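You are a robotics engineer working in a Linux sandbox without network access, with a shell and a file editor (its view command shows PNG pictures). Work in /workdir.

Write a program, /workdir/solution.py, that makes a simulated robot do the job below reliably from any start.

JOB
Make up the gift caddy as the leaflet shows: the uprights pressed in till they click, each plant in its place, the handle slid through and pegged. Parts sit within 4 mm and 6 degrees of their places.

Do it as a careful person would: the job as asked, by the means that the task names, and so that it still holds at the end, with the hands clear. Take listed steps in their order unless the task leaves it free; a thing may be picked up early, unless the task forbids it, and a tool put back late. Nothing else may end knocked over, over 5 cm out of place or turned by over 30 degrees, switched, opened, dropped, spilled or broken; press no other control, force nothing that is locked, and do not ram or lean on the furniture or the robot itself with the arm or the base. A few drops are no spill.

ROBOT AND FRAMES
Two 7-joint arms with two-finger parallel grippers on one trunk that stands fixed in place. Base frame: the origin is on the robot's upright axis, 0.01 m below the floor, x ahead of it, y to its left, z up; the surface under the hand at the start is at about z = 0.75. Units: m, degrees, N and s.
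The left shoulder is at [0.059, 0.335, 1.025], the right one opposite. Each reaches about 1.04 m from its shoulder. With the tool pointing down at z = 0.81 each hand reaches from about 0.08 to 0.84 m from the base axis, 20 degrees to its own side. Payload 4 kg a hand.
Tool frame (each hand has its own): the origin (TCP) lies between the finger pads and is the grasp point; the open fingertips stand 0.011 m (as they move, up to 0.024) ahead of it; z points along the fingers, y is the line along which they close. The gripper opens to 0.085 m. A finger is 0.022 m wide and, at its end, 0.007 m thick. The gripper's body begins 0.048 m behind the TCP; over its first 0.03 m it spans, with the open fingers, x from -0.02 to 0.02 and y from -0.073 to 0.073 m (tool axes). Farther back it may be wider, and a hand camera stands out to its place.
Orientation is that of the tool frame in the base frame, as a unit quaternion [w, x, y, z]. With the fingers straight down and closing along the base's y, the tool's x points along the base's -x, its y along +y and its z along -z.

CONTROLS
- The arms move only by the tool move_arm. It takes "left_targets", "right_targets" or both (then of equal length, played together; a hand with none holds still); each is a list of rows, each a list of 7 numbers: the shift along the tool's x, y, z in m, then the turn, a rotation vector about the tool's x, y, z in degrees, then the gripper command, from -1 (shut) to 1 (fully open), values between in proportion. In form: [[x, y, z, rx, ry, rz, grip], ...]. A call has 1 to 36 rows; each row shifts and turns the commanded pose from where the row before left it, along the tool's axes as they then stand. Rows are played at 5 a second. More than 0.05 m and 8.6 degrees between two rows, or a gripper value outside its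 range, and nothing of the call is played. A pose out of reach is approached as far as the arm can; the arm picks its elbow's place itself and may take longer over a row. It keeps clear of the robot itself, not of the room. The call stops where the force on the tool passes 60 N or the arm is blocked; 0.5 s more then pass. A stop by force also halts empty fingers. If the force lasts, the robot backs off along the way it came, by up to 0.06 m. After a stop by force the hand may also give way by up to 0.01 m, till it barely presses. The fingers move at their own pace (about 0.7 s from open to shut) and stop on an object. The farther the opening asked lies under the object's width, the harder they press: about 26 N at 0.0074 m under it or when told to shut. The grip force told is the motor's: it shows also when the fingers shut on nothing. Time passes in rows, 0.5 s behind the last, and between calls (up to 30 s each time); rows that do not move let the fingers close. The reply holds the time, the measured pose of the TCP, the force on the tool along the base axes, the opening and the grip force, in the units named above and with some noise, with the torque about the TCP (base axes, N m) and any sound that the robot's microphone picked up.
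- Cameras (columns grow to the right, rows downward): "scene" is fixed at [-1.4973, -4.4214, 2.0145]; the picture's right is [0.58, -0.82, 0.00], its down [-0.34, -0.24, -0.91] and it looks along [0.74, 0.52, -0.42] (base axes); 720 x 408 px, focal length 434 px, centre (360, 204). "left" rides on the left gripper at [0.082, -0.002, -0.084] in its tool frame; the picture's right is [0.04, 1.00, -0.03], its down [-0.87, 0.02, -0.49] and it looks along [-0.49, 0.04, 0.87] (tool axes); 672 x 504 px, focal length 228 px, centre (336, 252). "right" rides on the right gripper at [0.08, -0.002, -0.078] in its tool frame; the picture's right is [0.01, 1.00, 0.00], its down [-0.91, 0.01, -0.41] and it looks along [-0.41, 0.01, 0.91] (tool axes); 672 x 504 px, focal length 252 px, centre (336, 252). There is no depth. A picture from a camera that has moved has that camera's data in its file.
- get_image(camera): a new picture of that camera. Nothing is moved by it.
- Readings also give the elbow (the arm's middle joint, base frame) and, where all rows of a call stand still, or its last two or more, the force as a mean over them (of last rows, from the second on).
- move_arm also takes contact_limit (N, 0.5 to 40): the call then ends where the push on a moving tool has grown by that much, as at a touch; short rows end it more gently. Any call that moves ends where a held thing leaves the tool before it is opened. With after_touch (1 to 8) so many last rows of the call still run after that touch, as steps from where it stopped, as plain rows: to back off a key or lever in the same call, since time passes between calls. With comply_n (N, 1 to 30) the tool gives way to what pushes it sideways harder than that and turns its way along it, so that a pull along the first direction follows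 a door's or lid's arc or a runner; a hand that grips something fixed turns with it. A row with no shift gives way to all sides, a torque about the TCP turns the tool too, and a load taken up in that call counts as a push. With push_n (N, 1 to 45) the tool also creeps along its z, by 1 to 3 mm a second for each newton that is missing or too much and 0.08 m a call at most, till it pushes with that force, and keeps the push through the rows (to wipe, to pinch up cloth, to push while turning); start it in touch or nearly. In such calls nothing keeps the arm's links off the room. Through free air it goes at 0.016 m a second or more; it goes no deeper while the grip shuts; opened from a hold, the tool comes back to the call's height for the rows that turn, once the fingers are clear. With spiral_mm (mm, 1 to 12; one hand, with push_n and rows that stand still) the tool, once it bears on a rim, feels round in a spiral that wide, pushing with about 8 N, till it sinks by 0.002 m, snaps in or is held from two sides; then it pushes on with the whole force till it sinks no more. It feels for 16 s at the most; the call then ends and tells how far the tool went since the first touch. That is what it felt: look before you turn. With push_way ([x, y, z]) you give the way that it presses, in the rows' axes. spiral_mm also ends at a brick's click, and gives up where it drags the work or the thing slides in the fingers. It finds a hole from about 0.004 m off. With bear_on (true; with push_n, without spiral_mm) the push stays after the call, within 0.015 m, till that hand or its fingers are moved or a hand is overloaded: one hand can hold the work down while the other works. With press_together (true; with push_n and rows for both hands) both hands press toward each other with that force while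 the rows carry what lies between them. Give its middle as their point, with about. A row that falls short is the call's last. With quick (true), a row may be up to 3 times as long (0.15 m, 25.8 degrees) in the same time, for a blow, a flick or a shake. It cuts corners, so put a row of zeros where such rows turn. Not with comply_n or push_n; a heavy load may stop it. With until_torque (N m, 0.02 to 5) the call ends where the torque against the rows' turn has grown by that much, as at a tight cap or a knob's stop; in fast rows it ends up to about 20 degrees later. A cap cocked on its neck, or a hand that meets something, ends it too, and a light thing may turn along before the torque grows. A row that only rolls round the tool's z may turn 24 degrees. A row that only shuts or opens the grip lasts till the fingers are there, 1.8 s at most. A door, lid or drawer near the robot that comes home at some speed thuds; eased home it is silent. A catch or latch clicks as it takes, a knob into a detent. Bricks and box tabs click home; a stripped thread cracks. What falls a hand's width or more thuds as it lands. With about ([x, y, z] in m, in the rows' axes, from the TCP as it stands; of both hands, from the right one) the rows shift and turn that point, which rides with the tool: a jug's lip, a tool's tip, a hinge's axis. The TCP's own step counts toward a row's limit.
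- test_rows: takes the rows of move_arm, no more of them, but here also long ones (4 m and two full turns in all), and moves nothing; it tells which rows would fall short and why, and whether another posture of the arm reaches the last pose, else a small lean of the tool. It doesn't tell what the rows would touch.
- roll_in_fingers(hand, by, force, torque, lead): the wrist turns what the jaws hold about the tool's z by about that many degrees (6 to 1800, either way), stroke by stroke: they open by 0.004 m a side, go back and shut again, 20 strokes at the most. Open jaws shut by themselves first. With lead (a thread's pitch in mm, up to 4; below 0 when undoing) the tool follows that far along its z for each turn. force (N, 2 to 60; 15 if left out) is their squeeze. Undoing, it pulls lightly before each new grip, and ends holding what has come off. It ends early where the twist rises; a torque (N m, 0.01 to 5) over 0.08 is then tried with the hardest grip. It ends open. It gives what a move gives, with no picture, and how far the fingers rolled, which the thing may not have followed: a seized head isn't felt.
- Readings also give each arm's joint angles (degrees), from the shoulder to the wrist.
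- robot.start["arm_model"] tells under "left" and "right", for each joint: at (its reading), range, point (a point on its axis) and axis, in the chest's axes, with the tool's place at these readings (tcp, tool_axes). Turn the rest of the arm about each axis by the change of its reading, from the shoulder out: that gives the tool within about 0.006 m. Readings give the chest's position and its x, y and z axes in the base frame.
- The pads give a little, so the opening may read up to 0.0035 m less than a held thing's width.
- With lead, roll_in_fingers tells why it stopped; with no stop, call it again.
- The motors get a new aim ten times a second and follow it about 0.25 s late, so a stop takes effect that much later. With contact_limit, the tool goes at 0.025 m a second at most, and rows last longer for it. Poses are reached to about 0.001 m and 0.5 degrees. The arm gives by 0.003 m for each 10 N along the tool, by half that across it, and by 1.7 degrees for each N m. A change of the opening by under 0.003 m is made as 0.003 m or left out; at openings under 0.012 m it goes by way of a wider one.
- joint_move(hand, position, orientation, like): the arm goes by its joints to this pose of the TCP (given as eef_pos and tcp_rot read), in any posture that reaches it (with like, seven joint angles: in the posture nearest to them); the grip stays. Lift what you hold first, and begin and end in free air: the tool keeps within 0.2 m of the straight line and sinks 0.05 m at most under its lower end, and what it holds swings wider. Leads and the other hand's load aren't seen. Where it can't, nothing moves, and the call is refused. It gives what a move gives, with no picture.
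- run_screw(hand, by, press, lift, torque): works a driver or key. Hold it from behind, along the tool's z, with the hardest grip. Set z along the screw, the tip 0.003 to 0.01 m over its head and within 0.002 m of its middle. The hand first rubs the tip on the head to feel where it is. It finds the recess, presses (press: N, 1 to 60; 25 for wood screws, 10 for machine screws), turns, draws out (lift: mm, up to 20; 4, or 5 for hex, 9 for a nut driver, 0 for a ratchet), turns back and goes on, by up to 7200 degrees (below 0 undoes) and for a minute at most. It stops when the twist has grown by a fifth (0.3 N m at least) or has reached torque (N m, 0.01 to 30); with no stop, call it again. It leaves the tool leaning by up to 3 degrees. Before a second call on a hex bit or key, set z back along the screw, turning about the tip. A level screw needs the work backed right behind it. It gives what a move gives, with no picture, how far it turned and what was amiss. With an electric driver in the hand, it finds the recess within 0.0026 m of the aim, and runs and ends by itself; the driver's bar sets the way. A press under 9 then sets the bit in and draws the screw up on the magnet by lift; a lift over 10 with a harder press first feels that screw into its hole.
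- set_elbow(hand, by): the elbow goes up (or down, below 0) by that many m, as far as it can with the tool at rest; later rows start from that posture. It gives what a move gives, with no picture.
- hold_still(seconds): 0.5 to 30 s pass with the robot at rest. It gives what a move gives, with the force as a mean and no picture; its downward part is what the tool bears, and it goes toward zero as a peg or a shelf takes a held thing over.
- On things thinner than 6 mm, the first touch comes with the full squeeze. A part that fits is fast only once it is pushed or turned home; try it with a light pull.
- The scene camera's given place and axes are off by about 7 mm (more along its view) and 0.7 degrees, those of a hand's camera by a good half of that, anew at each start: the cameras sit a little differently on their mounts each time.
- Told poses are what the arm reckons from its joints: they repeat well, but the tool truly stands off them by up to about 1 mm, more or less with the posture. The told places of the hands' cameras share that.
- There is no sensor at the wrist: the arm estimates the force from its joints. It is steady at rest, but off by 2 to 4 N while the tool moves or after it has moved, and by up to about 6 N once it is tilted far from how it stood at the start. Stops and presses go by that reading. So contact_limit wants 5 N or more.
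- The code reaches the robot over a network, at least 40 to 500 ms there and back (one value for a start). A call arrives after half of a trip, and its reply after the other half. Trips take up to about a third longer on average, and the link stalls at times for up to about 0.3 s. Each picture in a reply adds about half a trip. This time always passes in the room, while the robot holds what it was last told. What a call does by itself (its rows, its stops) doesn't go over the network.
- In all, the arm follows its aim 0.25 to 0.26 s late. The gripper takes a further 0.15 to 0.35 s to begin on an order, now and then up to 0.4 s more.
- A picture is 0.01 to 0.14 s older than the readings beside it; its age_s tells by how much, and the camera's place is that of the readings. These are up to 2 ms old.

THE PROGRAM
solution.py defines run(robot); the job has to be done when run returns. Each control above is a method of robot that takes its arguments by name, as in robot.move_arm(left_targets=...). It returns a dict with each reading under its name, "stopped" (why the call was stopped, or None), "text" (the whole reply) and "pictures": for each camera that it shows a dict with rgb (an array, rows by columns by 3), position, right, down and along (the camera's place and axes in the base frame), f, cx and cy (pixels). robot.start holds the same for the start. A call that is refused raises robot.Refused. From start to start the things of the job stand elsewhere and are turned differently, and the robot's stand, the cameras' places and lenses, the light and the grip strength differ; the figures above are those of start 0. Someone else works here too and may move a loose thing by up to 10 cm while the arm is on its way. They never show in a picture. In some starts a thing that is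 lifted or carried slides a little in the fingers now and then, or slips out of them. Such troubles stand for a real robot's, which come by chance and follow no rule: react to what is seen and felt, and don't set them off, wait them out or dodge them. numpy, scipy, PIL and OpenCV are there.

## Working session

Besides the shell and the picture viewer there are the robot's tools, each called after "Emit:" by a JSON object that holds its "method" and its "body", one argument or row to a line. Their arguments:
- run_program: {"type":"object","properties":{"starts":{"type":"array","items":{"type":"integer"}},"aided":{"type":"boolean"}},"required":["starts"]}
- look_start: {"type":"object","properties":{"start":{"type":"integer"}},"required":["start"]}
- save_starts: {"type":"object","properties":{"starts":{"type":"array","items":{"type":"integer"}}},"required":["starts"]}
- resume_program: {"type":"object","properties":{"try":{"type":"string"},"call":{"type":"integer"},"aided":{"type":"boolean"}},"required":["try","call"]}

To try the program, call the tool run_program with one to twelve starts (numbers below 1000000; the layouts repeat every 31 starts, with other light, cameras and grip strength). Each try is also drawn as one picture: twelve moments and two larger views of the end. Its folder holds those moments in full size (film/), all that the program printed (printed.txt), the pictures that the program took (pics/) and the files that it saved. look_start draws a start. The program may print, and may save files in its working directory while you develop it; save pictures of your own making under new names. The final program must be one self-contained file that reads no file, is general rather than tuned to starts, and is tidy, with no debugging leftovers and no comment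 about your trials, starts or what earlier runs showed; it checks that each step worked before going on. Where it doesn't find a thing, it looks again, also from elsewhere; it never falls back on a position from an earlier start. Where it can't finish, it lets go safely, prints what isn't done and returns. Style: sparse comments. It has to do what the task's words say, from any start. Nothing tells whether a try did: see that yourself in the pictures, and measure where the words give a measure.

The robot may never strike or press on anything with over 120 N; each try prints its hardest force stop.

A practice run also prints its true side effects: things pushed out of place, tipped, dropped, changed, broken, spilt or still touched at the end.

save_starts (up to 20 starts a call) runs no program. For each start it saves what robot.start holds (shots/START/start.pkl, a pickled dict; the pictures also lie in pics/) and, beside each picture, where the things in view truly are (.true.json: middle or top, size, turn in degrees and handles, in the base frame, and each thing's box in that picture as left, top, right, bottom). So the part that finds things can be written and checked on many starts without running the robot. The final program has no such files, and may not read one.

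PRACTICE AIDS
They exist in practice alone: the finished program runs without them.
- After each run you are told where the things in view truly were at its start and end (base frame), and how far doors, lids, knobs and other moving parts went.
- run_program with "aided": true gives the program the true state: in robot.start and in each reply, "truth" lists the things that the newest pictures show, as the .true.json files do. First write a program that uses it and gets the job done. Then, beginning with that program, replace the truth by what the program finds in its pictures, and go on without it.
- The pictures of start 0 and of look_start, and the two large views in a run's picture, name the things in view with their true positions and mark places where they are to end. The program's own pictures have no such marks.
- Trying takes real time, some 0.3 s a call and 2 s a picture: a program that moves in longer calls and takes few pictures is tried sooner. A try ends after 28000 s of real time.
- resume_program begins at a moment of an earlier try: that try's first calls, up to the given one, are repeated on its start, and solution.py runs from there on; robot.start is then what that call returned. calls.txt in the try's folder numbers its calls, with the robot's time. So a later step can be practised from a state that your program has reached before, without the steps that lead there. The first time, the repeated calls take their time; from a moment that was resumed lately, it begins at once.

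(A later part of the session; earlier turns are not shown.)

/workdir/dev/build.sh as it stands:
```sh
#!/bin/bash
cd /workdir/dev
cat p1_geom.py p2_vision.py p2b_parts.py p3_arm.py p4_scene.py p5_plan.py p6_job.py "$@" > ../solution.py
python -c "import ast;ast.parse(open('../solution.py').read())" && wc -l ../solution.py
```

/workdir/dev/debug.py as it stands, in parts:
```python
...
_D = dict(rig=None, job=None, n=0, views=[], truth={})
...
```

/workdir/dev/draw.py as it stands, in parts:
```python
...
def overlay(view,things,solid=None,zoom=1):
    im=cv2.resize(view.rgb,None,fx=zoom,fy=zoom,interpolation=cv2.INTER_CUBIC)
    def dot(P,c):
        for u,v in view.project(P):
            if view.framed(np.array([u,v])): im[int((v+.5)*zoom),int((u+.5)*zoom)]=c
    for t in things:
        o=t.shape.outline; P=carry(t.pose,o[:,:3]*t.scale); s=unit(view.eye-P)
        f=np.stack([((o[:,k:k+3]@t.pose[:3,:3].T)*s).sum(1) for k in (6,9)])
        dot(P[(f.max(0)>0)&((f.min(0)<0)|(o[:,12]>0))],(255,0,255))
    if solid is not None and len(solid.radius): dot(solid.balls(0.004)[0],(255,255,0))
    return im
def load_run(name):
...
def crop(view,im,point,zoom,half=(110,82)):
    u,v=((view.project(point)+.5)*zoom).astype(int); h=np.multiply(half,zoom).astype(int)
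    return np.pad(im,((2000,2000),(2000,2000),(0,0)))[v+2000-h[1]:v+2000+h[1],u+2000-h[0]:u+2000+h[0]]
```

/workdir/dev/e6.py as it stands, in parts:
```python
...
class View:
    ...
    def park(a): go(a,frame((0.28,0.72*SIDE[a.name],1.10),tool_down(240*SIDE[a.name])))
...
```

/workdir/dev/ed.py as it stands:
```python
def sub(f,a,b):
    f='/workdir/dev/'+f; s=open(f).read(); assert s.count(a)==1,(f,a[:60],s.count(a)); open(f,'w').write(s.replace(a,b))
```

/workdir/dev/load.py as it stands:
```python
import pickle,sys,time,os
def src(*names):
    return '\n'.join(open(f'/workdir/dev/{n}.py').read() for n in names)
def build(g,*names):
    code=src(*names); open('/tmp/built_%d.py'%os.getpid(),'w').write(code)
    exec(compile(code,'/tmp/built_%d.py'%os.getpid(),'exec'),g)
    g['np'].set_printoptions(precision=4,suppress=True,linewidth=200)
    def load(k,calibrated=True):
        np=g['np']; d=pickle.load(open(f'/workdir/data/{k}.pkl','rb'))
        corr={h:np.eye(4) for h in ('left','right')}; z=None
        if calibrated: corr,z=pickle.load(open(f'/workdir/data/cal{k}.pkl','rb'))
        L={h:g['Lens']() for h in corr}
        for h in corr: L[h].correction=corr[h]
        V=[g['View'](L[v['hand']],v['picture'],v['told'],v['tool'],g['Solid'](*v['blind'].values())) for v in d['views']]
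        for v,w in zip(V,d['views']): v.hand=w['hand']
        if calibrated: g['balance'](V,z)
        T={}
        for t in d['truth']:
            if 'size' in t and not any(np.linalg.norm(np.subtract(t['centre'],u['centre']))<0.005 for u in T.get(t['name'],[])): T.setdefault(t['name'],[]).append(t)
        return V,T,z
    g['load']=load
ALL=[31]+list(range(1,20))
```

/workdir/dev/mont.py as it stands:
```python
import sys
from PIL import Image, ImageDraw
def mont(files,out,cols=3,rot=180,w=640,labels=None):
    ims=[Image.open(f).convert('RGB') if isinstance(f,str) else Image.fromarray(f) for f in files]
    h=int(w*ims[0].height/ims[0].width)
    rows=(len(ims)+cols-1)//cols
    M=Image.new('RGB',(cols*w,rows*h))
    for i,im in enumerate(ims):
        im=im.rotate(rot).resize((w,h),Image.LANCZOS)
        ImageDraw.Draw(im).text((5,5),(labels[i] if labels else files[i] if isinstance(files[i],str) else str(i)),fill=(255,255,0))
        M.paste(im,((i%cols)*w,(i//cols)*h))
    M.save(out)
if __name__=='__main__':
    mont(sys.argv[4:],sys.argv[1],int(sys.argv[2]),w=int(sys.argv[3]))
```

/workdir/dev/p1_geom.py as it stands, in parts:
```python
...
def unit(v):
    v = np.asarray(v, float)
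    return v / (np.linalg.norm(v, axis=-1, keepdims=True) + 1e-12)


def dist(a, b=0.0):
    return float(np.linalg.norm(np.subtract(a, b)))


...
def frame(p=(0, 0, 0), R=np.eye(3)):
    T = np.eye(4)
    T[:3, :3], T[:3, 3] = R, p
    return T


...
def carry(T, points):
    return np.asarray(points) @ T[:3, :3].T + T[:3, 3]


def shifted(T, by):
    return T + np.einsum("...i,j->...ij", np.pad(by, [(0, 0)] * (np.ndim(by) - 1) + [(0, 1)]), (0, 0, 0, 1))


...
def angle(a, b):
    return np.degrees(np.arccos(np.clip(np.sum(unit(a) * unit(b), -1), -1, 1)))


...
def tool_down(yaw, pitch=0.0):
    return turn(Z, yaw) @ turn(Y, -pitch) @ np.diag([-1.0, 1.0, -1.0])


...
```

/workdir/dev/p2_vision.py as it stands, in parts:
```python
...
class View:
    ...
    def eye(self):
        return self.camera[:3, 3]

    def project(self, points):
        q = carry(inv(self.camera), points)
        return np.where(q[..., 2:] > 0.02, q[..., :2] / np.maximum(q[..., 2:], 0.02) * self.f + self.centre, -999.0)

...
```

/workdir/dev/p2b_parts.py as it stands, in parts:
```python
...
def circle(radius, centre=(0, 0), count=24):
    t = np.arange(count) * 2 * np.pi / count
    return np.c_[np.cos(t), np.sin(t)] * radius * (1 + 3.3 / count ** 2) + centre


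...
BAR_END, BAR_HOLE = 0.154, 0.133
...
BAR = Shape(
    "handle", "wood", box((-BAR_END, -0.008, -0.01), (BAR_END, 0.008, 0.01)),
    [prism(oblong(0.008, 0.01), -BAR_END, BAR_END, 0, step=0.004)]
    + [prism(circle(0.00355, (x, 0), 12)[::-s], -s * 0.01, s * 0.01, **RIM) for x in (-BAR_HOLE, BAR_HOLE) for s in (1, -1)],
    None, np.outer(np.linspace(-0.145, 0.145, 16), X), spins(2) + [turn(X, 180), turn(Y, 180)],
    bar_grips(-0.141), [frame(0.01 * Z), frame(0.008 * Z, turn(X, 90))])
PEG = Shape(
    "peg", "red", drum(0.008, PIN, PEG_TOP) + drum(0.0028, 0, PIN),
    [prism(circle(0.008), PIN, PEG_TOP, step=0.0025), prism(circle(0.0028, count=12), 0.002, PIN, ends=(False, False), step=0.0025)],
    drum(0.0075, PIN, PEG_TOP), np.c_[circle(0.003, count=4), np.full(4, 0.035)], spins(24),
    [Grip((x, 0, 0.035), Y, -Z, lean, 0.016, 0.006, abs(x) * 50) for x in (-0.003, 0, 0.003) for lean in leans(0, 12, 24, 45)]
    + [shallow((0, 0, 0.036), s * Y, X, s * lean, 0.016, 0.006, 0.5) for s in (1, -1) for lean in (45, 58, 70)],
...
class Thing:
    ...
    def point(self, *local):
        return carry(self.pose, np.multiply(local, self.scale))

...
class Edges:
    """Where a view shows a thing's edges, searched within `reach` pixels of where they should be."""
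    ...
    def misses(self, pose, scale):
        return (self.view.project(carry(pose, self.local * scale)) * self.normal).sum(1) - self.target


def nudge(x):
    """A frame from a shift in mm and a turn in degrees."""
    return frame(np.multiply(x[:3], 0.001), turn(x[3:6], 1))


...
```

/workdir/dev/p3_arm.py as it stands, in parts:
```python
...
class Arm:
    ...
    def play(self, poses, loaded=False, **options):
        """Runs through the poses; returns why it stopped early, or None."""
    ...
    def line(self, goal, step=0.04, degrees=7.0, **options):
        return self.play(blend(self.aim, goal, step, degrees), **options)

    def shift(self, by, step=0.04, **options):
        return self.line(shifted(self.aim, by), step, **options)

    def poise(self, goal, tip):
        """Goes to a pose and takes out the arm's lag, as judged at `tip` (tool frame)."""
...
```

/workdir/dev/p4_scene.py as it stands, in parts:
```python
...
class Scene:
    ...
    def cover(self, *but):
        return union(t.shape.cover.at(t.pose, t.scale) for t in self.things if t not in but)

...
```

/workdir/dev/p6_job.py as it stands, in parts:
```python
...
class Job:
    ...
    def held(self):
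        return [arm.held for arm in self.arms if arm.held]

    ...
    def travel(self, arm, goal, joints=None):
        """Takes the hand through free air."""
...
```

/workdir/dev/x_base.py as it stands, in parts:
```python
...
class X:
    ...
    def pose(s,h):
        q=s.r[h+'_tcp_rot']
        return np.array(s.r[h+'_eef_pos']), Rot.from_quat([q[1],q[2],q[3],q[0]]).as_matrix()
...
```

View /workdir/runs/023_start5/film.png

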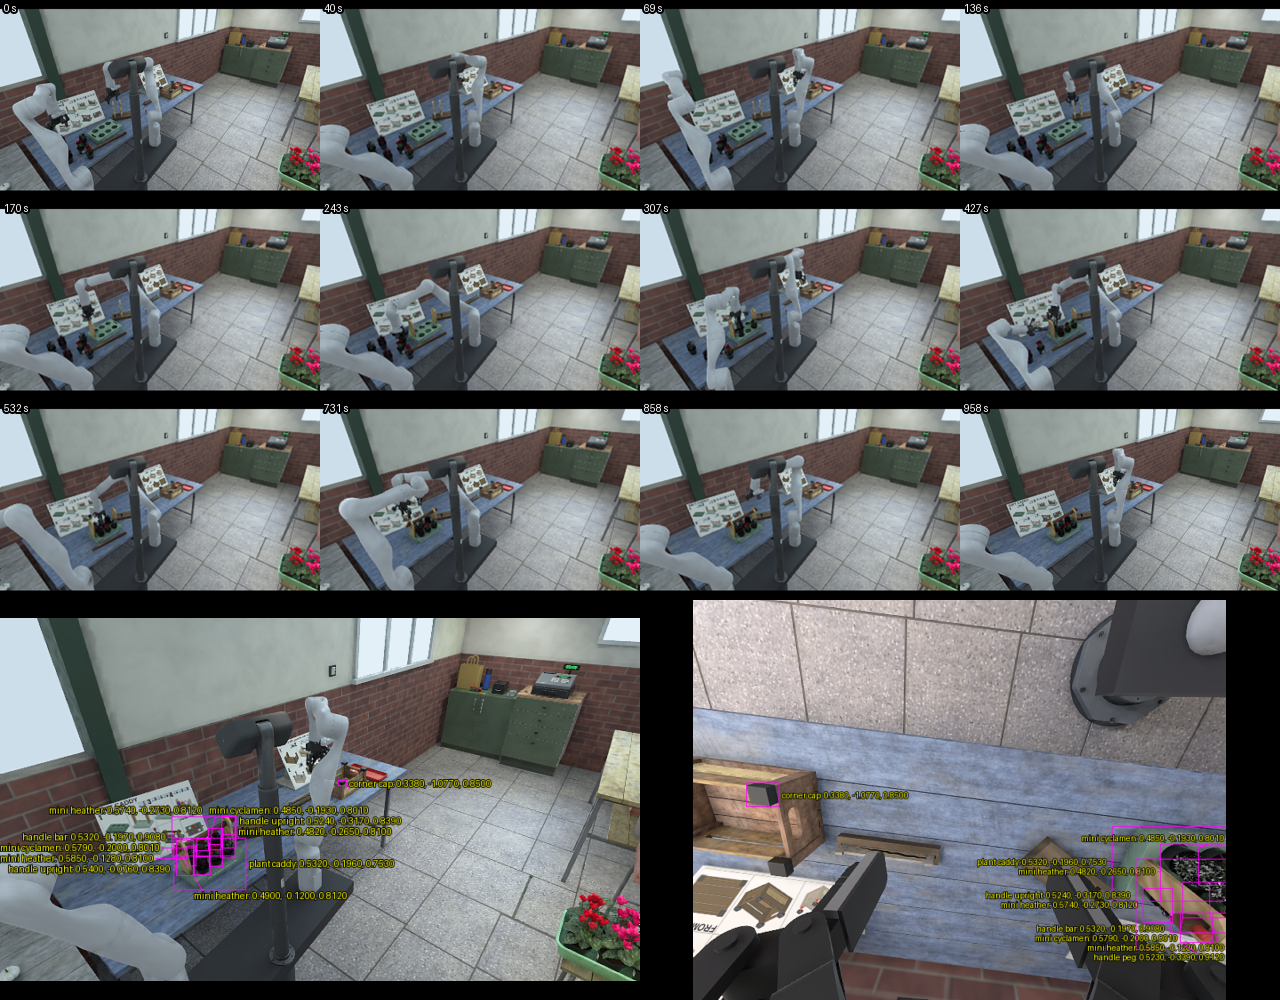

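```bash
cd /workdir/runs && grep "PLAN.*handle" -A400 023_start13/log.txt | grep -v "refit caddy\|check.*heather\|check.*cycl\|check upright" | cut -c1-140 | head -150
```

```text
313 591 PLAN right handle [367.6 -242.8] w16 lean -36 short 0 worth 4.7 seat [0.0 0.0 165.5]
319 606 refit handle q0.96 d [0.4 0.0 -0.2] [-0.0 0.0 -0.1] err [-0.0 0.3 0.4] tilt 0
322 609 refit handle q0.91 d [0.3 0.4 -0.2] [0.0 -0.0 0.0] err [0.3 0.7 0.2] tilt 0
324 614 grip 16.3 16.28 23.6
335 637 watch left [-138.6 113.4 16.0]
339 649 watch left [-57.0 62.1 111.9]
339 649 post upright q0.71 d [-0.1 0.0 -2.4] [-0.0 0.0 -0.0] err [-0.4 -0.2 -0.2] tilt 0
339 649 in hand handle q0.88 d [-0.3 -0.9 -10.6] [-3.3 1.0 0.2] err [0.4 -0.3 -0.5] tilt 4
339 649 tip [0.5 -0.2 20.1] [3.3 -1.0 -0.2]
343 654 poise 4 [2.1 -0.8 -1.3]
345 657 in False -3.009 [0.8 -3.9 -3.9]
346 657 post upright q0.84 d [-0.7 0.7 0.8] [0.0 -0.0 -0.0] err [-0.9 0.7 0.6] tilt 0
346 657 in hand handle q0.90 d [0.2 -0.4 -0.1] [-0.8 0.3 -0.0] err [0.2 0.3 -0.2] tilt 1
346 657 pushed [-0.6 0.8 0.8] -2.195
354 682 watch left [-112.0 65.3 49.8]
358 692 watch left [-48.4 10.8 130.3]
358 692 post upright q0.89 d [-1.8 0.2 -0.9] [-0.1 0.0 0.5] err [-1.2 0.1 0.9] tilt 0
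358 692 in hand handle q0.90 d [-0.6 0.6 1.6] [0.5 0.0 0.2] err [-0.5 0.4 1.0] tilt 0
358 692 tip [0.3 -0.1 2.4] [0.6 -0.3 -0.1]
362 697 poise 4 [1.0 -0.1 0.6]
364 700 in True 1.787 [0.8 -0.9 -0.5]
365 700 post upright q0.98 d [0.8 -0.1 -1.1] [-0.0 0.0 -0.2] err [-0.4 0.2 -0.3] tilt 0
365 700 in hand handle q0.97 d [0.4 0.0 -1.2] [-0.5 0.1 -0.1] err [0.1 0.4 0.1] tilt 1
365 700 pushed [0.8 0.1 -1.2] 1.99
371 709 check handle q0.91 d [-0.2 0.2 -0.2] [-0.1 -0.2 0.0] err [-0.4 -0.1 1.0] tilt 0
371 709 off [-2.5 -0.5 -0.5]
371 709 PLAN right handle [535.6 -242.1] w16 lean 0 short 0 worth 8.4 seat [0.0 0.0 165.5]
376 723 refit handle q0.96 d [-0.8 -0.6 -0.2] [-0.0 0.0 0.1] err [-1.2 -0.7 0.8] tilt 0
379 726 refit handle q0.85 d [0.3 0.4 0.6] [-0.0 0.0 0.0] err [-0.9 -0.3 1.4] tilt 0
381 731 grip 16.3 16.28 24.2
387 737 check handle q0.90 d [-2.5 -4.5 1.0] [0.0 -0.1 0.1] err [-3.0 -5.8 2.3] tilt 0
387 737 off [-4.5 0.1 0.9]
387 737 PLAN right handle [534.0 -244.8] w16 lean 0 short 0 worth 8.4 seat [0.0 0.0 165.5]
390 743 refit handle q0.86 d [1.5 3.3 0.1] [0.0 0.0 0.0] err [-1.5 -2.4 2.5] tilt 0
393 746 refit handle q0.85 d [-1.6 -3.7 0.0] [-0.0 0.0 -0.0] err [-3.0 -6.1 2.5] tilt 0
395 751 grip 16.3 16.28 23.9
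401 758 check handle q0.85 d [0.3 1.8 0.3] [-0.0 -0.1 -0.0] err [-1.5 -3.8 2.8] tilt 0
401 758 off [1.6 0.5 1.5]
401 758 PLAN right peg [547.6 -712.0] w16 lean 0 short 3 worth 5.1 seat [-133.0 0.0 148.8]
404 769 refit peg q0.88 d [-0.4 -0.7 -0.1] [0.0 -0.0 -0.0] err [-0.8 -0.7 -0.0] tilt 0
407 772 refit peg q0.70 d [0.3 0.2 -0.4] [0.0 -0.0 -0.0] err [-0.5 -0.5 -0.4] tilt 0
409 776 grip 15.9 16.28 23.6
419 797 watch left [-64.2 91.3 83.8]
419 797 mark handle q0.75 d [1.5 3.0 -1.3] [-0.1 -0.1 -0.0] err [-0.5 0.2 1.8] tilt 0
419 797 in hand peg q0.83 d [1.2 1.4 -0.1] [3.8 -1.8 -0.0] err [-0.5 -1.3 -0.6] tilt 2
419 797 miss [0.1 2.5] 60.86
424 804 poise 4 [-0.5 0.1 -0.5]
427 805 mark handle q0.81 d [0.5 0.5 -0.7] [-0.0 -0.1 -0.0] err [0.0 0.8 1.3] tilt 0
427 805 in hand peg q0.62 d [0.1 0.4 0.4] [0.4 -0.2 -0.0] err [-0.1 -0.9 0.6] tilt 4
427 805 miss [0.9 0.1] 33.48
430 810 poise 3 [-0.0 0.0 0.1]
433 810 mark handle q0.78 d [0.2 -0.1 -0.1] [-0.0 -0.0 -0.1] err [0.1 0.6 1.2] tilt 0
433 810 in hand peg q0.73 d [-0.4 -0.8 -0.7] [-2.3 0.9 0.0] err [-0.2 -0.5 -0.4] tilt 5
433 810 miss [0.4 0.7] 32.63
437 816 poise 4 [-0.6 -0.8 -0.6]
440 817 mark handle q0.83 d [-0.1 -0.2 -0.3] [-0.0 -0.1 -0.1] err [0.1 0.7 1.0] tilt 0
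440 817 in hand peg q0.68 d [0.3 0.1 -0.1] [0.0 -0.1 -0.0] err [0.5 -0.4 -0.4] tilt 3
440 817 miss [0.5 0.6] 32.81
444 823 poise 4 [-0.2 -0.3 0.1]
445 825 down True 16.93 [0.5 0.5 -0.4]
449 827 mark handle q0.48 d [0.2 0.9 0.2] [-0.1 -0.1 0.0] err [-1.7 -3.6 1.2] tilt 0
449 827 in hand peg q0.62 d [2.6 6.6 -3.4] [8.8 -3.7 -0.1] err [0.8 0.9 -5.1] tilt 9
449 827 miss [-2.3 -5.3] 33.19
453 834 poise 4 [-1.4 0.4 0.3]
456 835 mark handle q0.58 d [-0.6 -1.1 -0.1] [-0.0 -0.1 0.0] err [-2.3 -4.9 1.1] tilt 0
456 835 in hand peg q0.46 d [-0.3 -0.1 0.9] [-1.1 0.5 0.0] err [0.6 0.7 -3.6] tilt 1
456 835 miss [1.1 -1.6] 34.41
460 840 poise 4 [0.5 -0.5 -0.1]
463 842 mark handle q0.51 d [-0.8 -2.1 0.2] [0.0 -0.1 -0.1] err [-3.2 -6.9 1.3] tilt 0
463 842 in hand peg q0.54 d [-0.4 0.0 0.3] [0.1 0.1 0.0] err [0.3 0.3 -3.6] tilt 1
463 842 miss [-1.0 -1.6] 33.27
464 844 poise 1 [-0.1 -0.1 0.0]
467 844 mark handle q0.50 d [-0.2 -0.5 0.1] [0.0 -0.0 -0.1] err [-3.4 -7.5 1.3] tilt 0
467 844 in hand peg q0.60 d [-0.2 -0.0 0.6] [0.3 -0.0 -0.0] err [0.0 0.7 -3.1] tilt 1
467 844 miss [0.0 -0.5] 33.82
471 850 poise 4 [0.2 0.1 -0.3]
472 852 down True 23.32 [1.0 2.0 0.5]
476 854 mark handle q0.52 d [0.4 0.5 0.1] [-0.0 -0.0 -0.0] err [-3.0 -6.9 1.4] tilt 0
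476 854 in hand peg q0.60 d [-0.3 -0.2 -2.4] [-2.5 1.1 -0.0] err [-0.1 1.5 -5.4] tilt 0
476 854 miss [0.8 1.4] 40.53
480 860 poise 4 [0.3 0.4 -0.1]
483 862 mark handle q0.47 d [0.0 -0.6 -0.3] [-0.1 -0.0 0.0] err [-3.0 -7.4 1.1] tilt 0
483 862 in hand peg q0.47 d [0.2 -0.0 1.1] [-0.1 -0.0 -0.0] err [-0.2 2.1 -3.8] tilt 3
483 862 miss [-0.3 -0.7] 34.21
487 867 poise 4 [-0.5 0.3 0.2]
490 868 mark handle q0.47 d [-0.3 -0.1 -0.1] [-0.1 -0.0 0.1] err [-3.3 -7.7 1.1] tilt 0
490 868 in hand peg q0.69 d [-0.3 -0.4 -0.3] [0.2 -0.0 0.0] err [0.6 1.1 -4.1] tilt 3
490 868 miss [0.4 -0.3] 32.85
494 874 poise 4 [0.3 -0.1 -0.0]
495 876 down True 22.04 [0.3 0.7 0.5]
499 878 mark handle q0.51 d [-0.4 -1.3 -0.3] [-0.1 -0.1 0.0] err [-3.7 -8.9 0.7] tilt 0
499 878 in hand peg q0.60 d [0.1 0.1 -0.0] [-0.4 0.3 -0.0] err [-0.1 1.6 -4.7] tilt 3
499 878 miss [0.0 -1.8] 41.48
499 878 TROUBLE the peg doesn't go in
500 881 PLAN right peg [485.8 -355.8] w16 lean 0 short 3 worth 5.7 seat [-133.0 0.0 148.8]
510 905 watch left [-82.9 117.3 108.5]
510 905 mark handle q0.55 d [-0.4 0.9 0.5] [0.0 -0.1 -0.1] err [-4.1 -7.8 1.1] tilt 0
510 905 in hand peg q0.64 d [0.6 0.9 2.1] [4.3 -1.9 0.0] err [0.6 0.9 -2.5] tilt 3
510 905 miss [-0.2 0.1] 61.55
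515 913 poise 4 [0.2 -0.3 0.2]
518 914 mark handle q0.46 d [0.9 1.2 -0.3] [-0.0 0.0 -0.0] err [-3.1 -6.7 0.9] tilt 0
518 914 in hand peg q0.56 d [0.2 0.6 -0.2] [0.9 -0.4 0.0] err [0.2 0.6 -2.9] tilt 1
518 914 miss [0.2 0.9] 33.21
522 919 poise 4 [-0.3 0.7 -0.3]
525 920 mark handle q0.54 d [0.8 2.3 0.1] [-0.0 -0.0 0.0] err [-2.2 -4.5 1.1] tilt 0
525 920 in hand peg q0.64 d [-0.1 -0.6 2.1] [1.0 -0.4 0.0] err [0.1 -0.6 -1.1] tilt 2
525 920 miss [1.3 2.3] 34.76
529 926 poise 4 [-0.3 0.3 -0.6]
532 927 mark handle q0.63 d [1.1 2.7 0.1] [-0.0 -0.1 -0.1] err [-1.2 -1.8 1.0] tilt 0
532 927 in hand peg q0.59 d [-0.5 -0.7 0.3] [-0.7 0.4 -0.0] err [-0.0 -1.0 -0.7] tilt 4
532 927 miss [1.9 3.1] 33.26
536 932 poise 4 [-0.5 0.3 -0.3]
537 934 down True 25.8 [0.8 2.0 0.3]
541 936 mark handle q0.73 d [1.1 2.2 0.1] [-0.0 -0.1 -0.1] err [-0.1 0.2 1.0] tilt 0
541 936 in hand peg q0.67 d [1.0 3.6 -9.3] [-4.7 2.2 -0.1] err [2.1 4.4 -9.7] tilt 4
541 936 miss [0.1 -1.6] 36.41
545 943 poise 4 [-0.2 -0.3 0.1]
548 944 mark handle q0.86 d [0.4 0.3 -0.3] [-0.0 -0.0 -0.0] err [0.4 0.5 0.8] tilt 0
548 944 in hand peg q0.71 d [0.7 1.0 0.0] [2.2 -1.0 0.0] err [2.5 5.9 -9.5] tilt 1
548 944 miss [-0.1 -0.4] 33.62
552 950 poise 4 [0.4 -0.3 -0.2]
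553 952 down True 16.99 [0.7 1.2 -0.9]
557 954 mark handle q0.87 d [-0.0 0.2 0.1] [0.0 -0.0 0.1] err [0.4 0.6 0.9] tilt 0
557 954 in hand peg q0.62 d [0.1 0.4 -0.0] [0.1 0.1 0.0] err [2.8 6.3 -9.5] tilt 1
557 954 miss [-0.1 0.1] 36.6
561 960 poise 4 [-0.1 -0.1 0.0]
564 961 mark handle q0.90 d [0.0 -0.1 -0.2] [-0.0 -0.0 0.0] err [0.5 0.6 0.7] tilt 0
564 961 in hand peg q0.70 d [0.3 0.2 0.5] [1.3 -0.6 0.0] err [2.7 5.0 -9.4] tilt 1
564 961 miss [-0.0 -0.3] 33.91
566 965 poise 2 [0.1 -0.1 -0.1]
567 967 down True 17.37 [1.2 1.9 -0.2]
571 969 mark handle q0.88 d [-0.0 0.2 0.1] [-0.0 -0.0 -0.0] err [-0.6 0.6 0.7] tilt 0
571 969 in hand peg q0.63 d [-2.7 -5.4 9.6] [0.3 0.0 -0.0] err [0.1 -0.4 0.4] tilt 4
571 969 miss [3.0 5.6] 46.66
571 969 TROUBLE the peg doesn't go in
593 1018 off [0.2 0.6 1.0]
593 1018 off [-0.2 -0.3 0.2]
593 1018 check handle q0.95 d [-0.4 0.5 0.3] [-0.1 0.2 0.1] err [-1.4 0.8 1.0] tilt 0
593 1018 off [11.3 0.7 -0.6]
593 1018 found plant [2.0]
593 1018 found red [5.0 4.9]
593 1018 PLAN right peg [502.5 -528.8] w16 lean 0 short 0 worth 5.9 None
600 1043 watch left [89.1 155.8 15.4]
600 1043 in hand peg q0.79 d [-3.2 5.4 -9.4] [0.0 0.2 0.0] err [-3.1 4.8 -9.5] tilt 4
600 1043 miss [3.1 -5.9] 140.4
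605 1051 poise 4 [-0.8 -0.3 -0.6]
606 1053 down False -3.739 [0.4 1.6 -0.6]
653 1158 off [0.3 0.5 0.9]
653 1158 off [0.1 -0.5 1.0]
653 1158 check handle q0.86 d [0.3 -0.2 0.0] [0.3 0.4 0.2] err [-1.1 0.5 0.9] tilt 0
```

```bash
cd /workdir/runs && grep -v "refit caddy\|check.*heather\|check.*cycl\|check upright\| off " 023_start4/log.txt | cut -c1-170 | head -80
```

```text
44 81 found wood [6.9 6.8 6.8 6.7 6.5 6.4 5.7 5.2]
44 81 found wood [8.6 6.8 5.9 5.1]
44 81 found plant [8.2 8.1 7.8 7.8 7.1 7.0]
44 81 found red [6.5 6.2]
44 81 PLAN right upright [539.6 -393.1] w56 lean -24 short 0 worth 5.3 seat [113.3 0.0 5.5]
48 119 refit upright q0.82 d [0.5 -0.4 0.2] [-0.0 -0.1 0.0] err [-0.7 -0.3 -0.8] tilt 0
51 121 refit upright q0.81 d [0.3 -0.6 0.2] [-0.0 -0.1 -0.3] err [-0.4 -0.9 -0.6] tilt 0
53 127 grip 55.3 55.23 32
58 135 in hand upright q0.89 d [1.2 1.4 -0.1] [0.3 -0.4 0.0] err [-0.6 -0.1 -1.9] tilt 1
62 140 poise 4 [-0.8 0.6 0.7]
63 143 down True 4.339 [0.4 -0.7 0.9]
75 157 push 15 None [0.3 -0.6 13.9] [] [2.5 1.8 -0.5]
76 159  * move_arm None snap [(0.0, 22.2)]
76 159 push 25 None [-4.5 -5.0 25.3] ['snap'] [1.5 1.3 -1.2]
79 162 PLAN right upright [508.6 -336.7] w12 lean 0 short 0 worth 6.4 seat [-113.3 0.0 5.5]
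82 173 refit upright q0.85 d [0.0 -1.1 -0.1] [-0.2 0.1 -0.3] err [-1.7 -0.6 -1.0] tilt 0
85 175 refit upright q0.89 d [-0.8 -0.1 0.0] [-0.0 -0.0 -0.6] err [-2.5 -0.6 -1.0] tilt 0
87 180 grip 12 11.84 32.1
92 188 in hand upright q1.00 d [1.4 -0.8 0.2] [-0.3 -0.5 -0.0] err [-1.0 0.2 -1.1] tilt 0
96 192 poise 4 [-1.5 -0.5 -0.6]
97 196 down True 1.759 [1.2 -1.7 -0.9]
109 210 push 15 None [-0.1 -1.9 14.1] [] [0.9 1.4 -0.3]
110 212  * move_arm None snap [(0.0, 22.1)]
110 212 push 25 None [-3.7 -2.2 25.6] ['snap'] [0.7 1.1 -1.3]
113 215 PLAN left purple heather [598.3 228.3] w53 lean -24 short 0 worth 6.2 seat [68.0 44.0 6.0]
128 240 grip 49.2 52.27 24.4
138 252 poise 4 [-0.6 0.7 -0.2]
139 256 down True -0.3209 [0.9 -0.8 3.8]
144 262 PLAN right white heather [571.4 119.3] w53 lean -12 short 0 worth 6.4 seat [-68.0 44.0 6.0]
160 294 grip 52.8 52.27 18.1
170 306 poise 4 [0.0 -0.7 0.6]
171 310 down True -0.0196 [0.6 -1.4 -0.9]
176 316 PLAN right red cyclamen [497.8 221.5] w53 lean 12 short 0 worth 6.3 seat [0.0 44.0 6.0]
190 335 grip 48.1 52.27 28.3
200 347 poise 4 [0.9 -0.5 -0.1]
201 351 down True 1.227 [1.7 -0.8 -0.2]
206 357 PLAN left red cyclamen [617.9 374.6] w53 lean 24 short 0 worth 5.4 seat [0.0 -44.0 6.0]
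221 387 grip 49.2 52.27 25.1
225 395  * joint_move stopped (left hand): the held thing left the tool; the commanded pose is now the measured  thud [(41.6, 0.0)]
226 396 TROUBLE the red cyclamen slipped out of the fingers
270 475 found wood [8.7 7.3 6.2 5.7]
270 475 found plant [8.0 7.7 2.8]
270 475 found red [6.6 6.3 1.5 1.2]
270 475 found plant [8.3 8.3 8.2 5.9 4.7 4.7 4.6 4.6]
270 475 stray red cyclamen q1.00 d [0.0 0.0 0.0] [0.0 0.0 0.0] err [-1.3 -0.2 -0.1] tilt 98
270 475 PLAN right white heather [465.6 333.1] w53 lean -50 short 0 worth 5.6 seat [68.0 -44.0 6.0]
286 531 grip 45.6 52.27 17.7
296 544 poise 4 [0.5 0.6 0.9]
297 548 down False 0.5033 [-1.0 -1.9 7.3]
302 554 PLAN left purple heather [685.7 238.7] w53 lean 0 short 0 worth 6.8 None
318 580 grip 48.1 52.27 28.9
327 590 poise 4 [0.9 -0.2 0.3]
328 592 down True 0.3743 [-0.9 -0.4 1.4]
373 681 found wood [9.0 7.6 5.7 5.6]
373 681 found plant [7.9 4.6 3.2]
373 681 found red [6.3 6.1]
373 681 PLAN right purple heather [571.0 38.7] w53 lean 0 short 0 worth 6.3 seat [-68.0 -44.0 6.0]
389 724 grip 49.6 52.27 25.4
399 737 poise 4 [0.9 -0.0 0.6]
400 740 down True 4.192 [-0.2 -1.4 -1.5]
405 746 TROUBLE no red cyclamen within reach
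446 823 found wood [8.3 7.1 5.4 5.3]
446 823 found plant [3.0]
446 823 found red [6.3 6.0 1.3 1.0]
446 823 found plant [8.5 8.4 8.3 8.2 7.0 5.9 5.3 5.2]
446 823 stray red cyclamen q1.00 d [0.0 0.0 0.0] [0.0 0.0 0.0] err [-1.4 0.6 -0.3] tilt 98
446 823 TROUBLE no red cyclamen within reach
488 944 found wood [8.6 7.0 5.7 5.4]
488 944 found plant [3.2]
488 944 found red [6.4 6.1 1.3 1.2]
488 944 found plant [8.2 8.2 8.0 5.1 4.8 4.7 4.5 4.4]
488 944 stray red cyclamen q1.00 d [0.0 0.0 0.0] [0.0 0.0 0.0] err [-0.5 0.1 -0.9] tilt 98
488 944 TROUBLE no red cyclamen within reach
532 1069 found wood [8.5 7.3 5.2 4.9]
532 1069 found plant [3.2]
532 1069 found red [6.0 5.6 1.0]
532 1069 found plant [6.9 6.4 6.4 5.8 5.1 4.3 4.3 4.3]
532 1069 stray white heather q1.00 d [0.0 0.0 0.0] [0.0 0.0 0.0] err [-333.8 -420.1 130.6] tilt 0
532 1069 TROUBLE no red cyclamen within reach
575 1186 found wood [8.3 6.5 5.6 4.9]
```

```bash
cd /workdir/dev && cat > show.py <<'EOF'
from load import *
from mont import mont
build(globals(),'p1_geom','p2_vision','p2b_parts','p3_arm','p4_scene','draw')
R=load_run(sys.argv[1]); ims=[]; N=[]
for a in sys.argv[2:]:
    n=int(a.rstrip('zpt')); n=min(R,key=lambda k:abs(k-n)); v=R[n]; S=v.scene; N.append(str(n))
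    things=S.things if S.caddy and 'p' not in a else []
    zoom=3*a.count('z')
    if zoom: ims.append(crop(v,overlay(v,things,zoom=zoom),v.held.point(BAR_END*(v.held.shape is BAR),0,0) if v.held else carry(v.tool,(0,0,.03)),zoom,(330/zoom,246/zoom)))
    else: ims.append(overlay(v,things))
mont(ims,'/tmp/m.png',min(3,len(ims)) if len(ims)!=4 else 2,w=660 if len(ims)<5 else 520,labels=N,rot=0)
EOF
python show.py 023_start13 439zzp 440zzp 439zz 440zz
```

```text
(no output)
```

View /tmp/m.png

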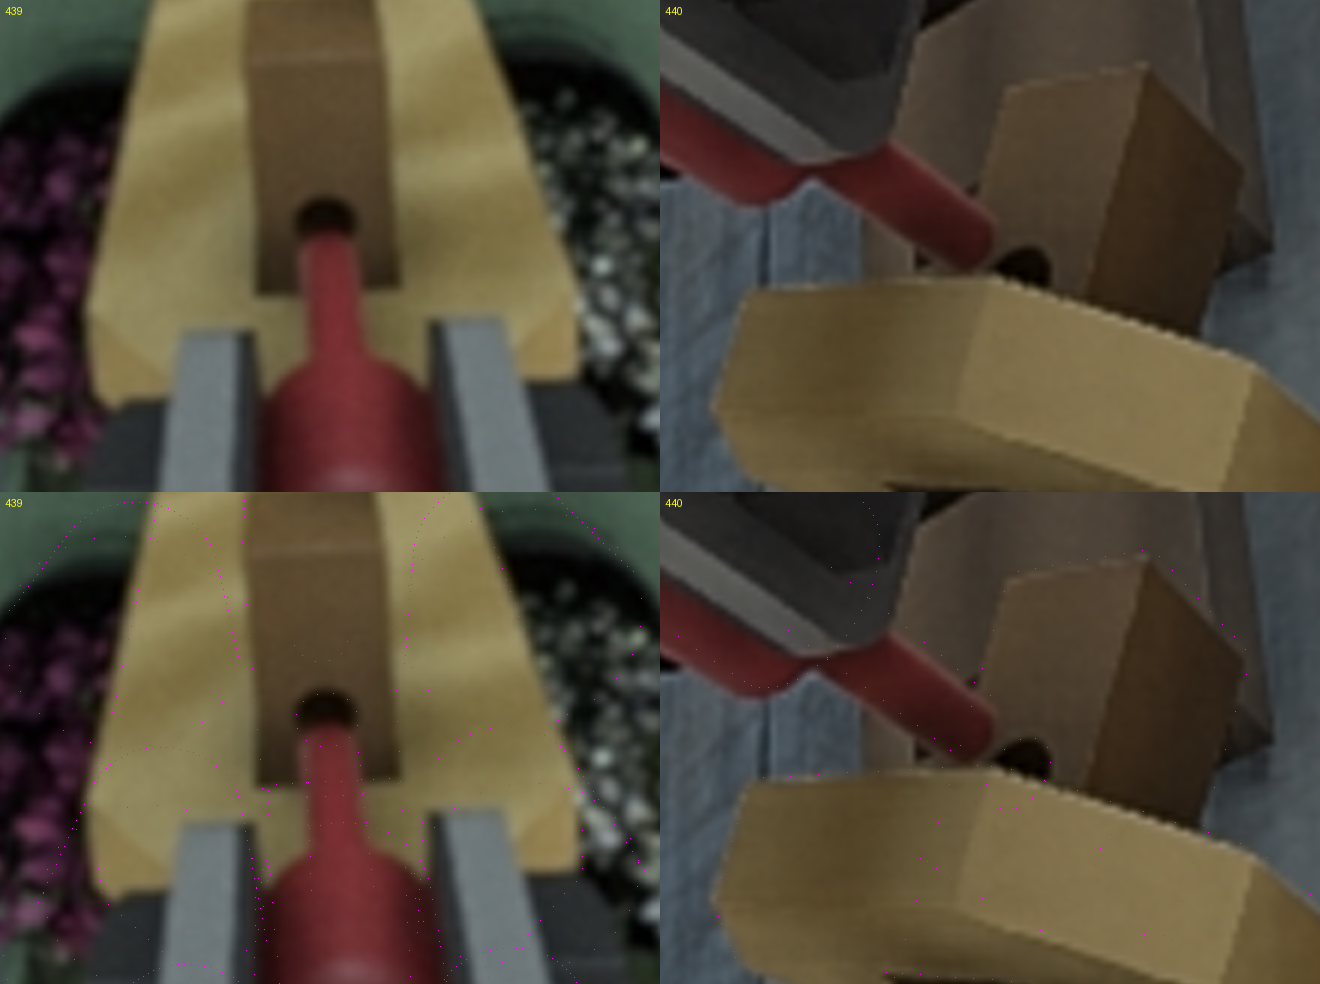

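```bash
cd /workdir/dev && cat > /tmp/t.py <<'EOF'
import sys; sys.path.insert(0,'/workdir/dev')
from load import *
build(globals(),'p1_geom','p2_vision','p2b_parts','p3_arm','p4_scene','draw')
R=load_run('023_start13')
print([t for t in R[440].d['truth'] if t['name'] in('handle peg','handle bar')])
for n in [k for k in R if 405<k<480]:
    v=R[n]; T=v.d['truth']
    if not v.held: continue
    p=[t for t in T if t['name']=='handle peg' and t['centre'][2]>.85]; b=[t for t in T if t['name']=='handle bar']
    print(n,v.d['hand'],p and (p[0]['centre'],p[0]['tilt']),b and b[0]['centre'],'tool tilt %.1f'%angle(v.d['pose'][:3,2],-Z), v.d['pose'][:3,3])
EOF
python /tmp/t.py; sed -n '436,446p' ../runs/023_start13/calls.txt | cut -c1-400
```

```text
[{'name': 'handle peg', 'centre': [0.484, -0.359, 0.954], 'size': [0.016, 0.016, 0.044], 'yaw': -74.0, 'tilt': 3, 'foot_top_z': [0.932, 0.977]}, {'name': 'handle peg', 'centre': [0.419, -0.488, 0.77], 'size': [0.016, 0.016, 0.044], 'yaw': -62.0, 'tilt': 0, 'foot_top_z': [0.748, 0.792]}, {'name': 'handle bar', 'centre': [0.538, -0.235, 0.915], 'size': [0.314, 0.016, 0.02], 'yaw': -113.0, 'tilt': 0, 'foot_top_z': [0.905, 0.926]}]
414 right ([0.484, -0.362, 0.983], 2) [0.538, -0.235, 0.915] tool tilt 0.6 [ 0.4821 -0.366   1.0139]
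419 left ([0.484, -0.362, 0.983], 2) [0.538, -0.235, 0.915] tool tilt 53.0 [ 0.496  -0.2673  0.961 ]
426 right ([0.484, -0.358, 0.954], 4) [0.538, -0.235, 0.915] tool tilt 4.1 [ 0.4834 -0.3596  0.9857]
427 left ([0.484, -0.358, 0.954], 4) [0.538, -0.235, 0.915] tool tilt 53.0 [ 0.496  -0.2672  0.961 ]
432 right ([0.485, -0.358, 0.954], 5) [0.538, -0.235, 0.915] tool tilt 4.8 [ 0.4845 -0.3589  0.9855]
433 left ([0.485, -0.358, 0.954], 5) [0.538, -0.235, 0.915] tool tilt 53.0 [ 0.496  -0.2672  0.961 ]
439 right ([0.484, -0.359, 0.954], 3) [0.538, -0.235, 0.915] tool tilt 2.4 [ 0.4833 -0.3611  0.9855]
440 left ([0.484, -0.359, 0.954], 3) [0.538, -0.235, 0.915] tool tilt 53.0 [ 0.4959 -0.2673  0.961 ]
448 right ([0.485, -0.357, 0.959], 9) [0.54, -0.23, 0.915] tool tilt 2.0 [ 0.4834 -0.3613  0.9895]
449 left ([0.485, -0.357, 0.959], 9) [0.54, -0.23, 0.915] tool tilt 53.0 [ 0.4959 -0.2673  0.961 ]
455 right ([0.483, -0.358, 0.959], 1) [0.54, -0.23, 0.915] tool tilt 11.8 [ 0.4838 -0.3572  0.9905]
456 left ([0.483, -0.358, 0.959], 1) [0.54, -0.23, 0.915] tool tilt 53.0 [ 0.4959 -0.2673  0.961 ]
462 right ([0.484, -0.36, 0.958], 1) [0.54, -0.23, 0.915] tool tilt 10.5 [ 0.4843 -0.3601  0.9892]
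463 left ([0.484, -0.36, 0.958], 1) [0.54, -0.23, 0.915] tool tilt 53.0 [ 0.4959 -0.2673  0.961 ]
466 right ([0.483, -0.362, 0.958], 1) [0.54, -0.23, 0.915] tool tilt 10.5 [ 0.4832 -0.3616  0.9891]
467 left ([0.483, -0.362, 0.958], 1) [0.54, -0.23, 0.915] tool tilt 53.0 [ 0.4959 -0.2673  0.961 ]
475 right ([0.483, -0.363, 0.967], 0) [0.54, -0.23, 0.915] tool tilt 10.9 [ 0.4829 -0.3622  0.9983]
476 left ([0.483, -0.363, 0.967], 0) [0.54, -0.23, 0.915] tool tilt 53.0 [ 0.496  -0.2673  0.961 ]
436 814.9 s move_arm
437 816.1 s move_arm
438 817.0 s move_arm
439 817.3 s get_image
440 817.8 s get_image
441 819.1 s move_arm
442 820.2 s move_arm
443 821.4 s move_arm
444 822.6 s move_arm
445 824.8 s move_arm
446 826.3 s move_arm
```

```bash
cd /workdir/dev && python - <<'EOF'
from ed import sub
sub('draw.py',"im[int((v+.5)*zoom),int((u+.5)*zoom)]=c","cv2.circle(im,(int((u+.5)*zoom),int((v+.5)*zoom)),int(zoom>2)+int(zoom>5),c,-1)")
sub('draw.py',"(255,0,255))\n","(0,255,255))\n")
open('draw.py','a').write('''
def show_edges(view,thing,reach,cover,zoom,im=None):
    if im is None: im=cv2.resize(np.clip(view.rgb*1.5,0,255).astype(np.uint8),None,fx=zoom,fy=zoom,interpolation=cv2.INTER_CUBIC)
    e=Edges(view,thing,reach,cover); P=view.project(carry(thing.pose,e.local*thing.scale)); m=e.misses(thing.pose,thing.scale)
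    for p,n,d in zip(P,e.normal,m):
        a,b=((p+.5)*zoom).astype(int),((p-n*d+.5)*zoom).astype(int)
        cv2.line(im,tuple(map(int,a)),tuple(map(int,b)),(255,255,0),1); cv2.circle(im,tuple(map(int,a)),2,(0,255,255),-1)
    return im
''')
EOF
cat > /tmp/t.py <<'EOF'
import sys; sys.path.insert(0,'/workdir/dev')
from load import *
from mont import mont
build(globals(),'p1_geom','p2_vision','p2b_parts','p3_arm','p4_scene','draw')
ims=[]
for run,ns in (('023_start13',(414,419)),('023_start5',(384,385)),('023_start8',())):
    R=load_run(run)
    if not ns: ns=[k for k in R if R[k].held and R[k].held.shape is PEG][2:4]
    for n in ns:
        v=R[n]; ims.append(crop(v,show_edges(v,v.held,4,v.scene.cover(v.held),6),v.held.point(0,0,.02),6,(43,50)))
mont([ims[i] for i in (0,2,4,1,3,5)],'/tmp/m.png',3,w=516,rot=0)
EOF
python /tmp/t.py
```

```text
(no output)
```

View /tmp/m.png

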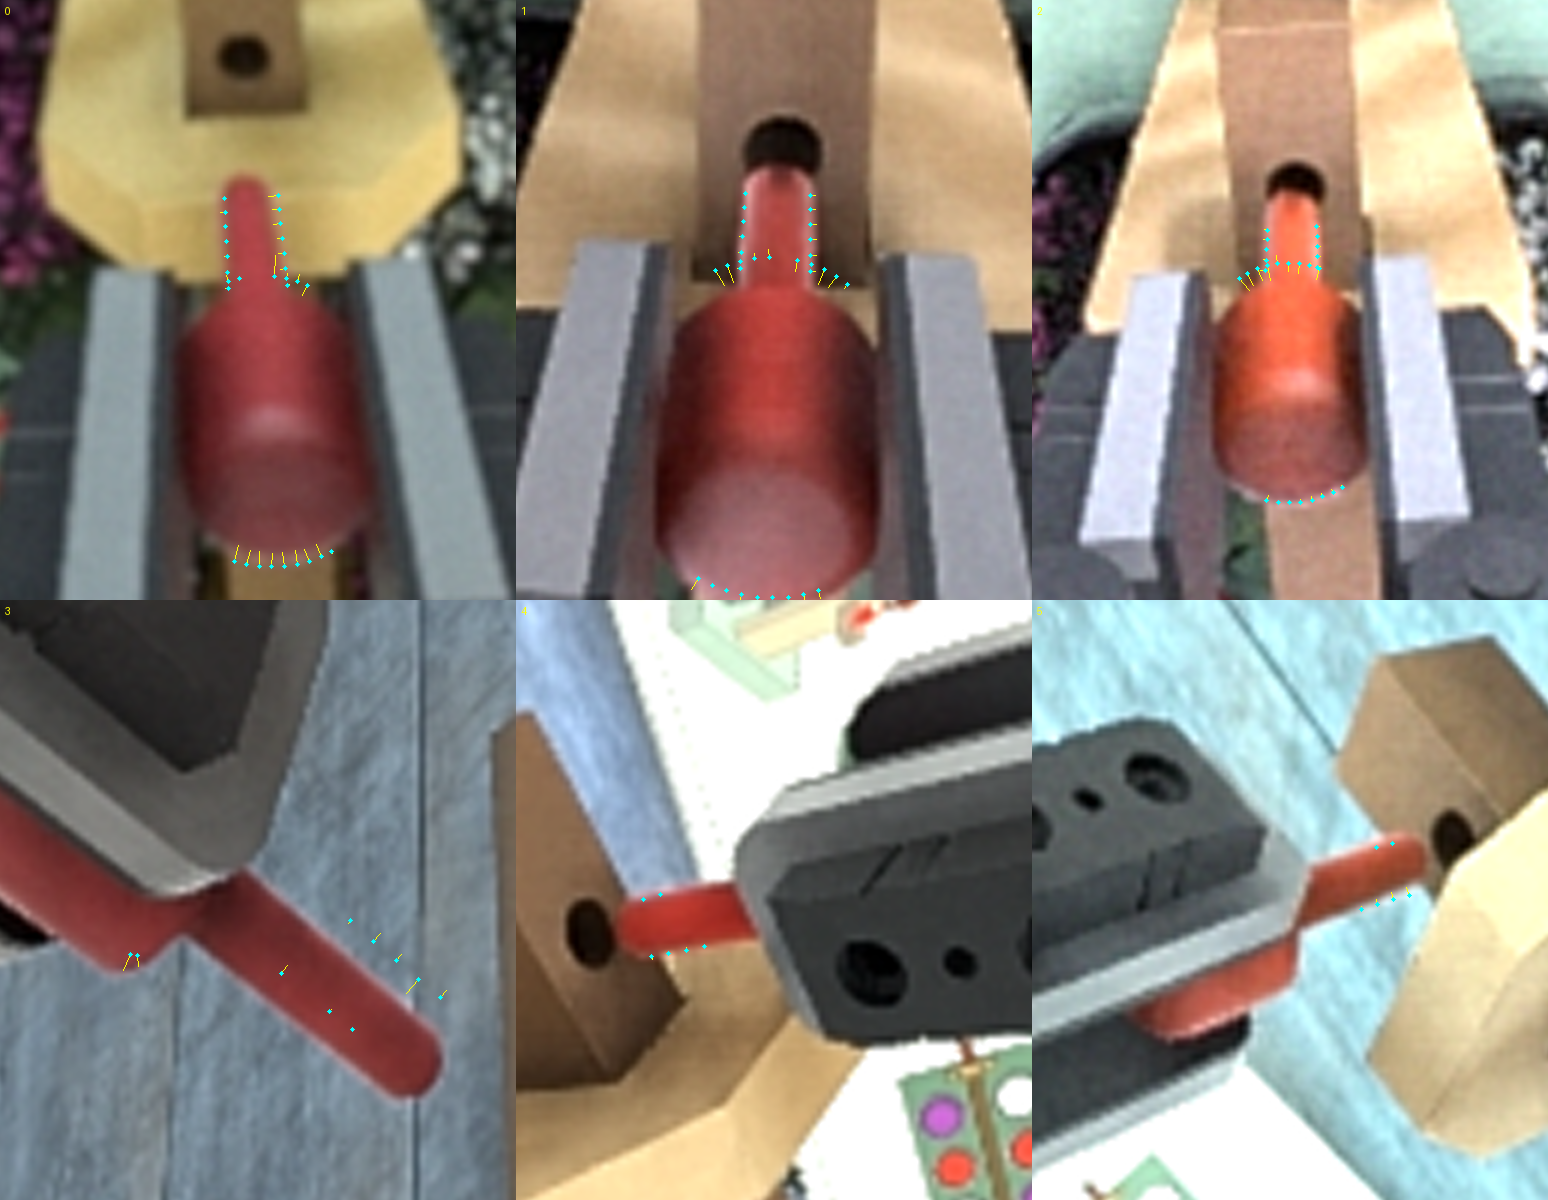

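```bash
cd /workdir/dev && cat > e11.py <<'EOF'


def run(robot):
    job=Job(robot); _D['rig']=job.rig; L,R=job.arms
    for arm in job.arms: arm.shift((1.1-arm.pose[2,3])*Z)
    job.park(L); rng=np.random.default_rng(int(R.pose[0,3]*1e5)); out=[]
    for k in range(7):
        base=frame((rng.uniform(.45,.72),rng.uniform(-.45,0),1.03),tool_down(rng.choice([0,60,-60,180])+rng.uniform(-20,20),rng.choice([0,12,-12])))
        try: job.travel(R,base)
        except Trouble: continue
        for tip,d in (((0,0,.05),-Z),((-.3,0,.02),unit(-base[:3,0]*(1,1,0)))):
          for mode in ('A','B','C','D','E'):
            goal=base@nudge(rng.normal(size=6)*(2,2,2,1,1,1)); R.line(shifted(base,-0.03*d))
            at=lambda g: shifted(goal,-g*d); lag=np.eye(4)
            def err(g):
                e=carry(R.pose,tip)-carry(at(g),tip); return e-d*(e@d)
            if mode=='A': R.poise(at(.003),tip)
            if mode=='B':
                R.line(at(.02)); R.line(at(.003),0.004,loaded=True)
                for _ in range(2):
                    aim=shifted(R.aim,-err(.003)); R.play([shifted(aim,-t*d) for t in (.004,.008,.008,.004,0)],loaded=True)
            if mode in 'CD':
                R.line(at(.024)); R.line(at(.018),0.004,loaded=True); last=.018
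                for g in (.012,.007,.003):
                    R.line(shifted(R.aim,(last-g)*d-err(last)*(1 if mode=='C' else .6)),0.003,loaded=True); last=g
            if mode=='E':
                R.line(at(.02)); R.line(at(.003),0.004,loaded=True)
                for _ in range(3):
                    if dist(err(.003))>.0002: R.shift(-err(.003),loaded=True)
            e0=dist(err(.003)); R.shift(.004*d,.002,loaded=True); e1=dist(err(-.001))
            out.append((mode,tip[0]!=0,e0*1000,e1*1000))
    pickle.dump(out,open('out.pkl','wb'))
EOF
./build.sh debug.py e11.py
```

```text
2029 ../solution.py
```

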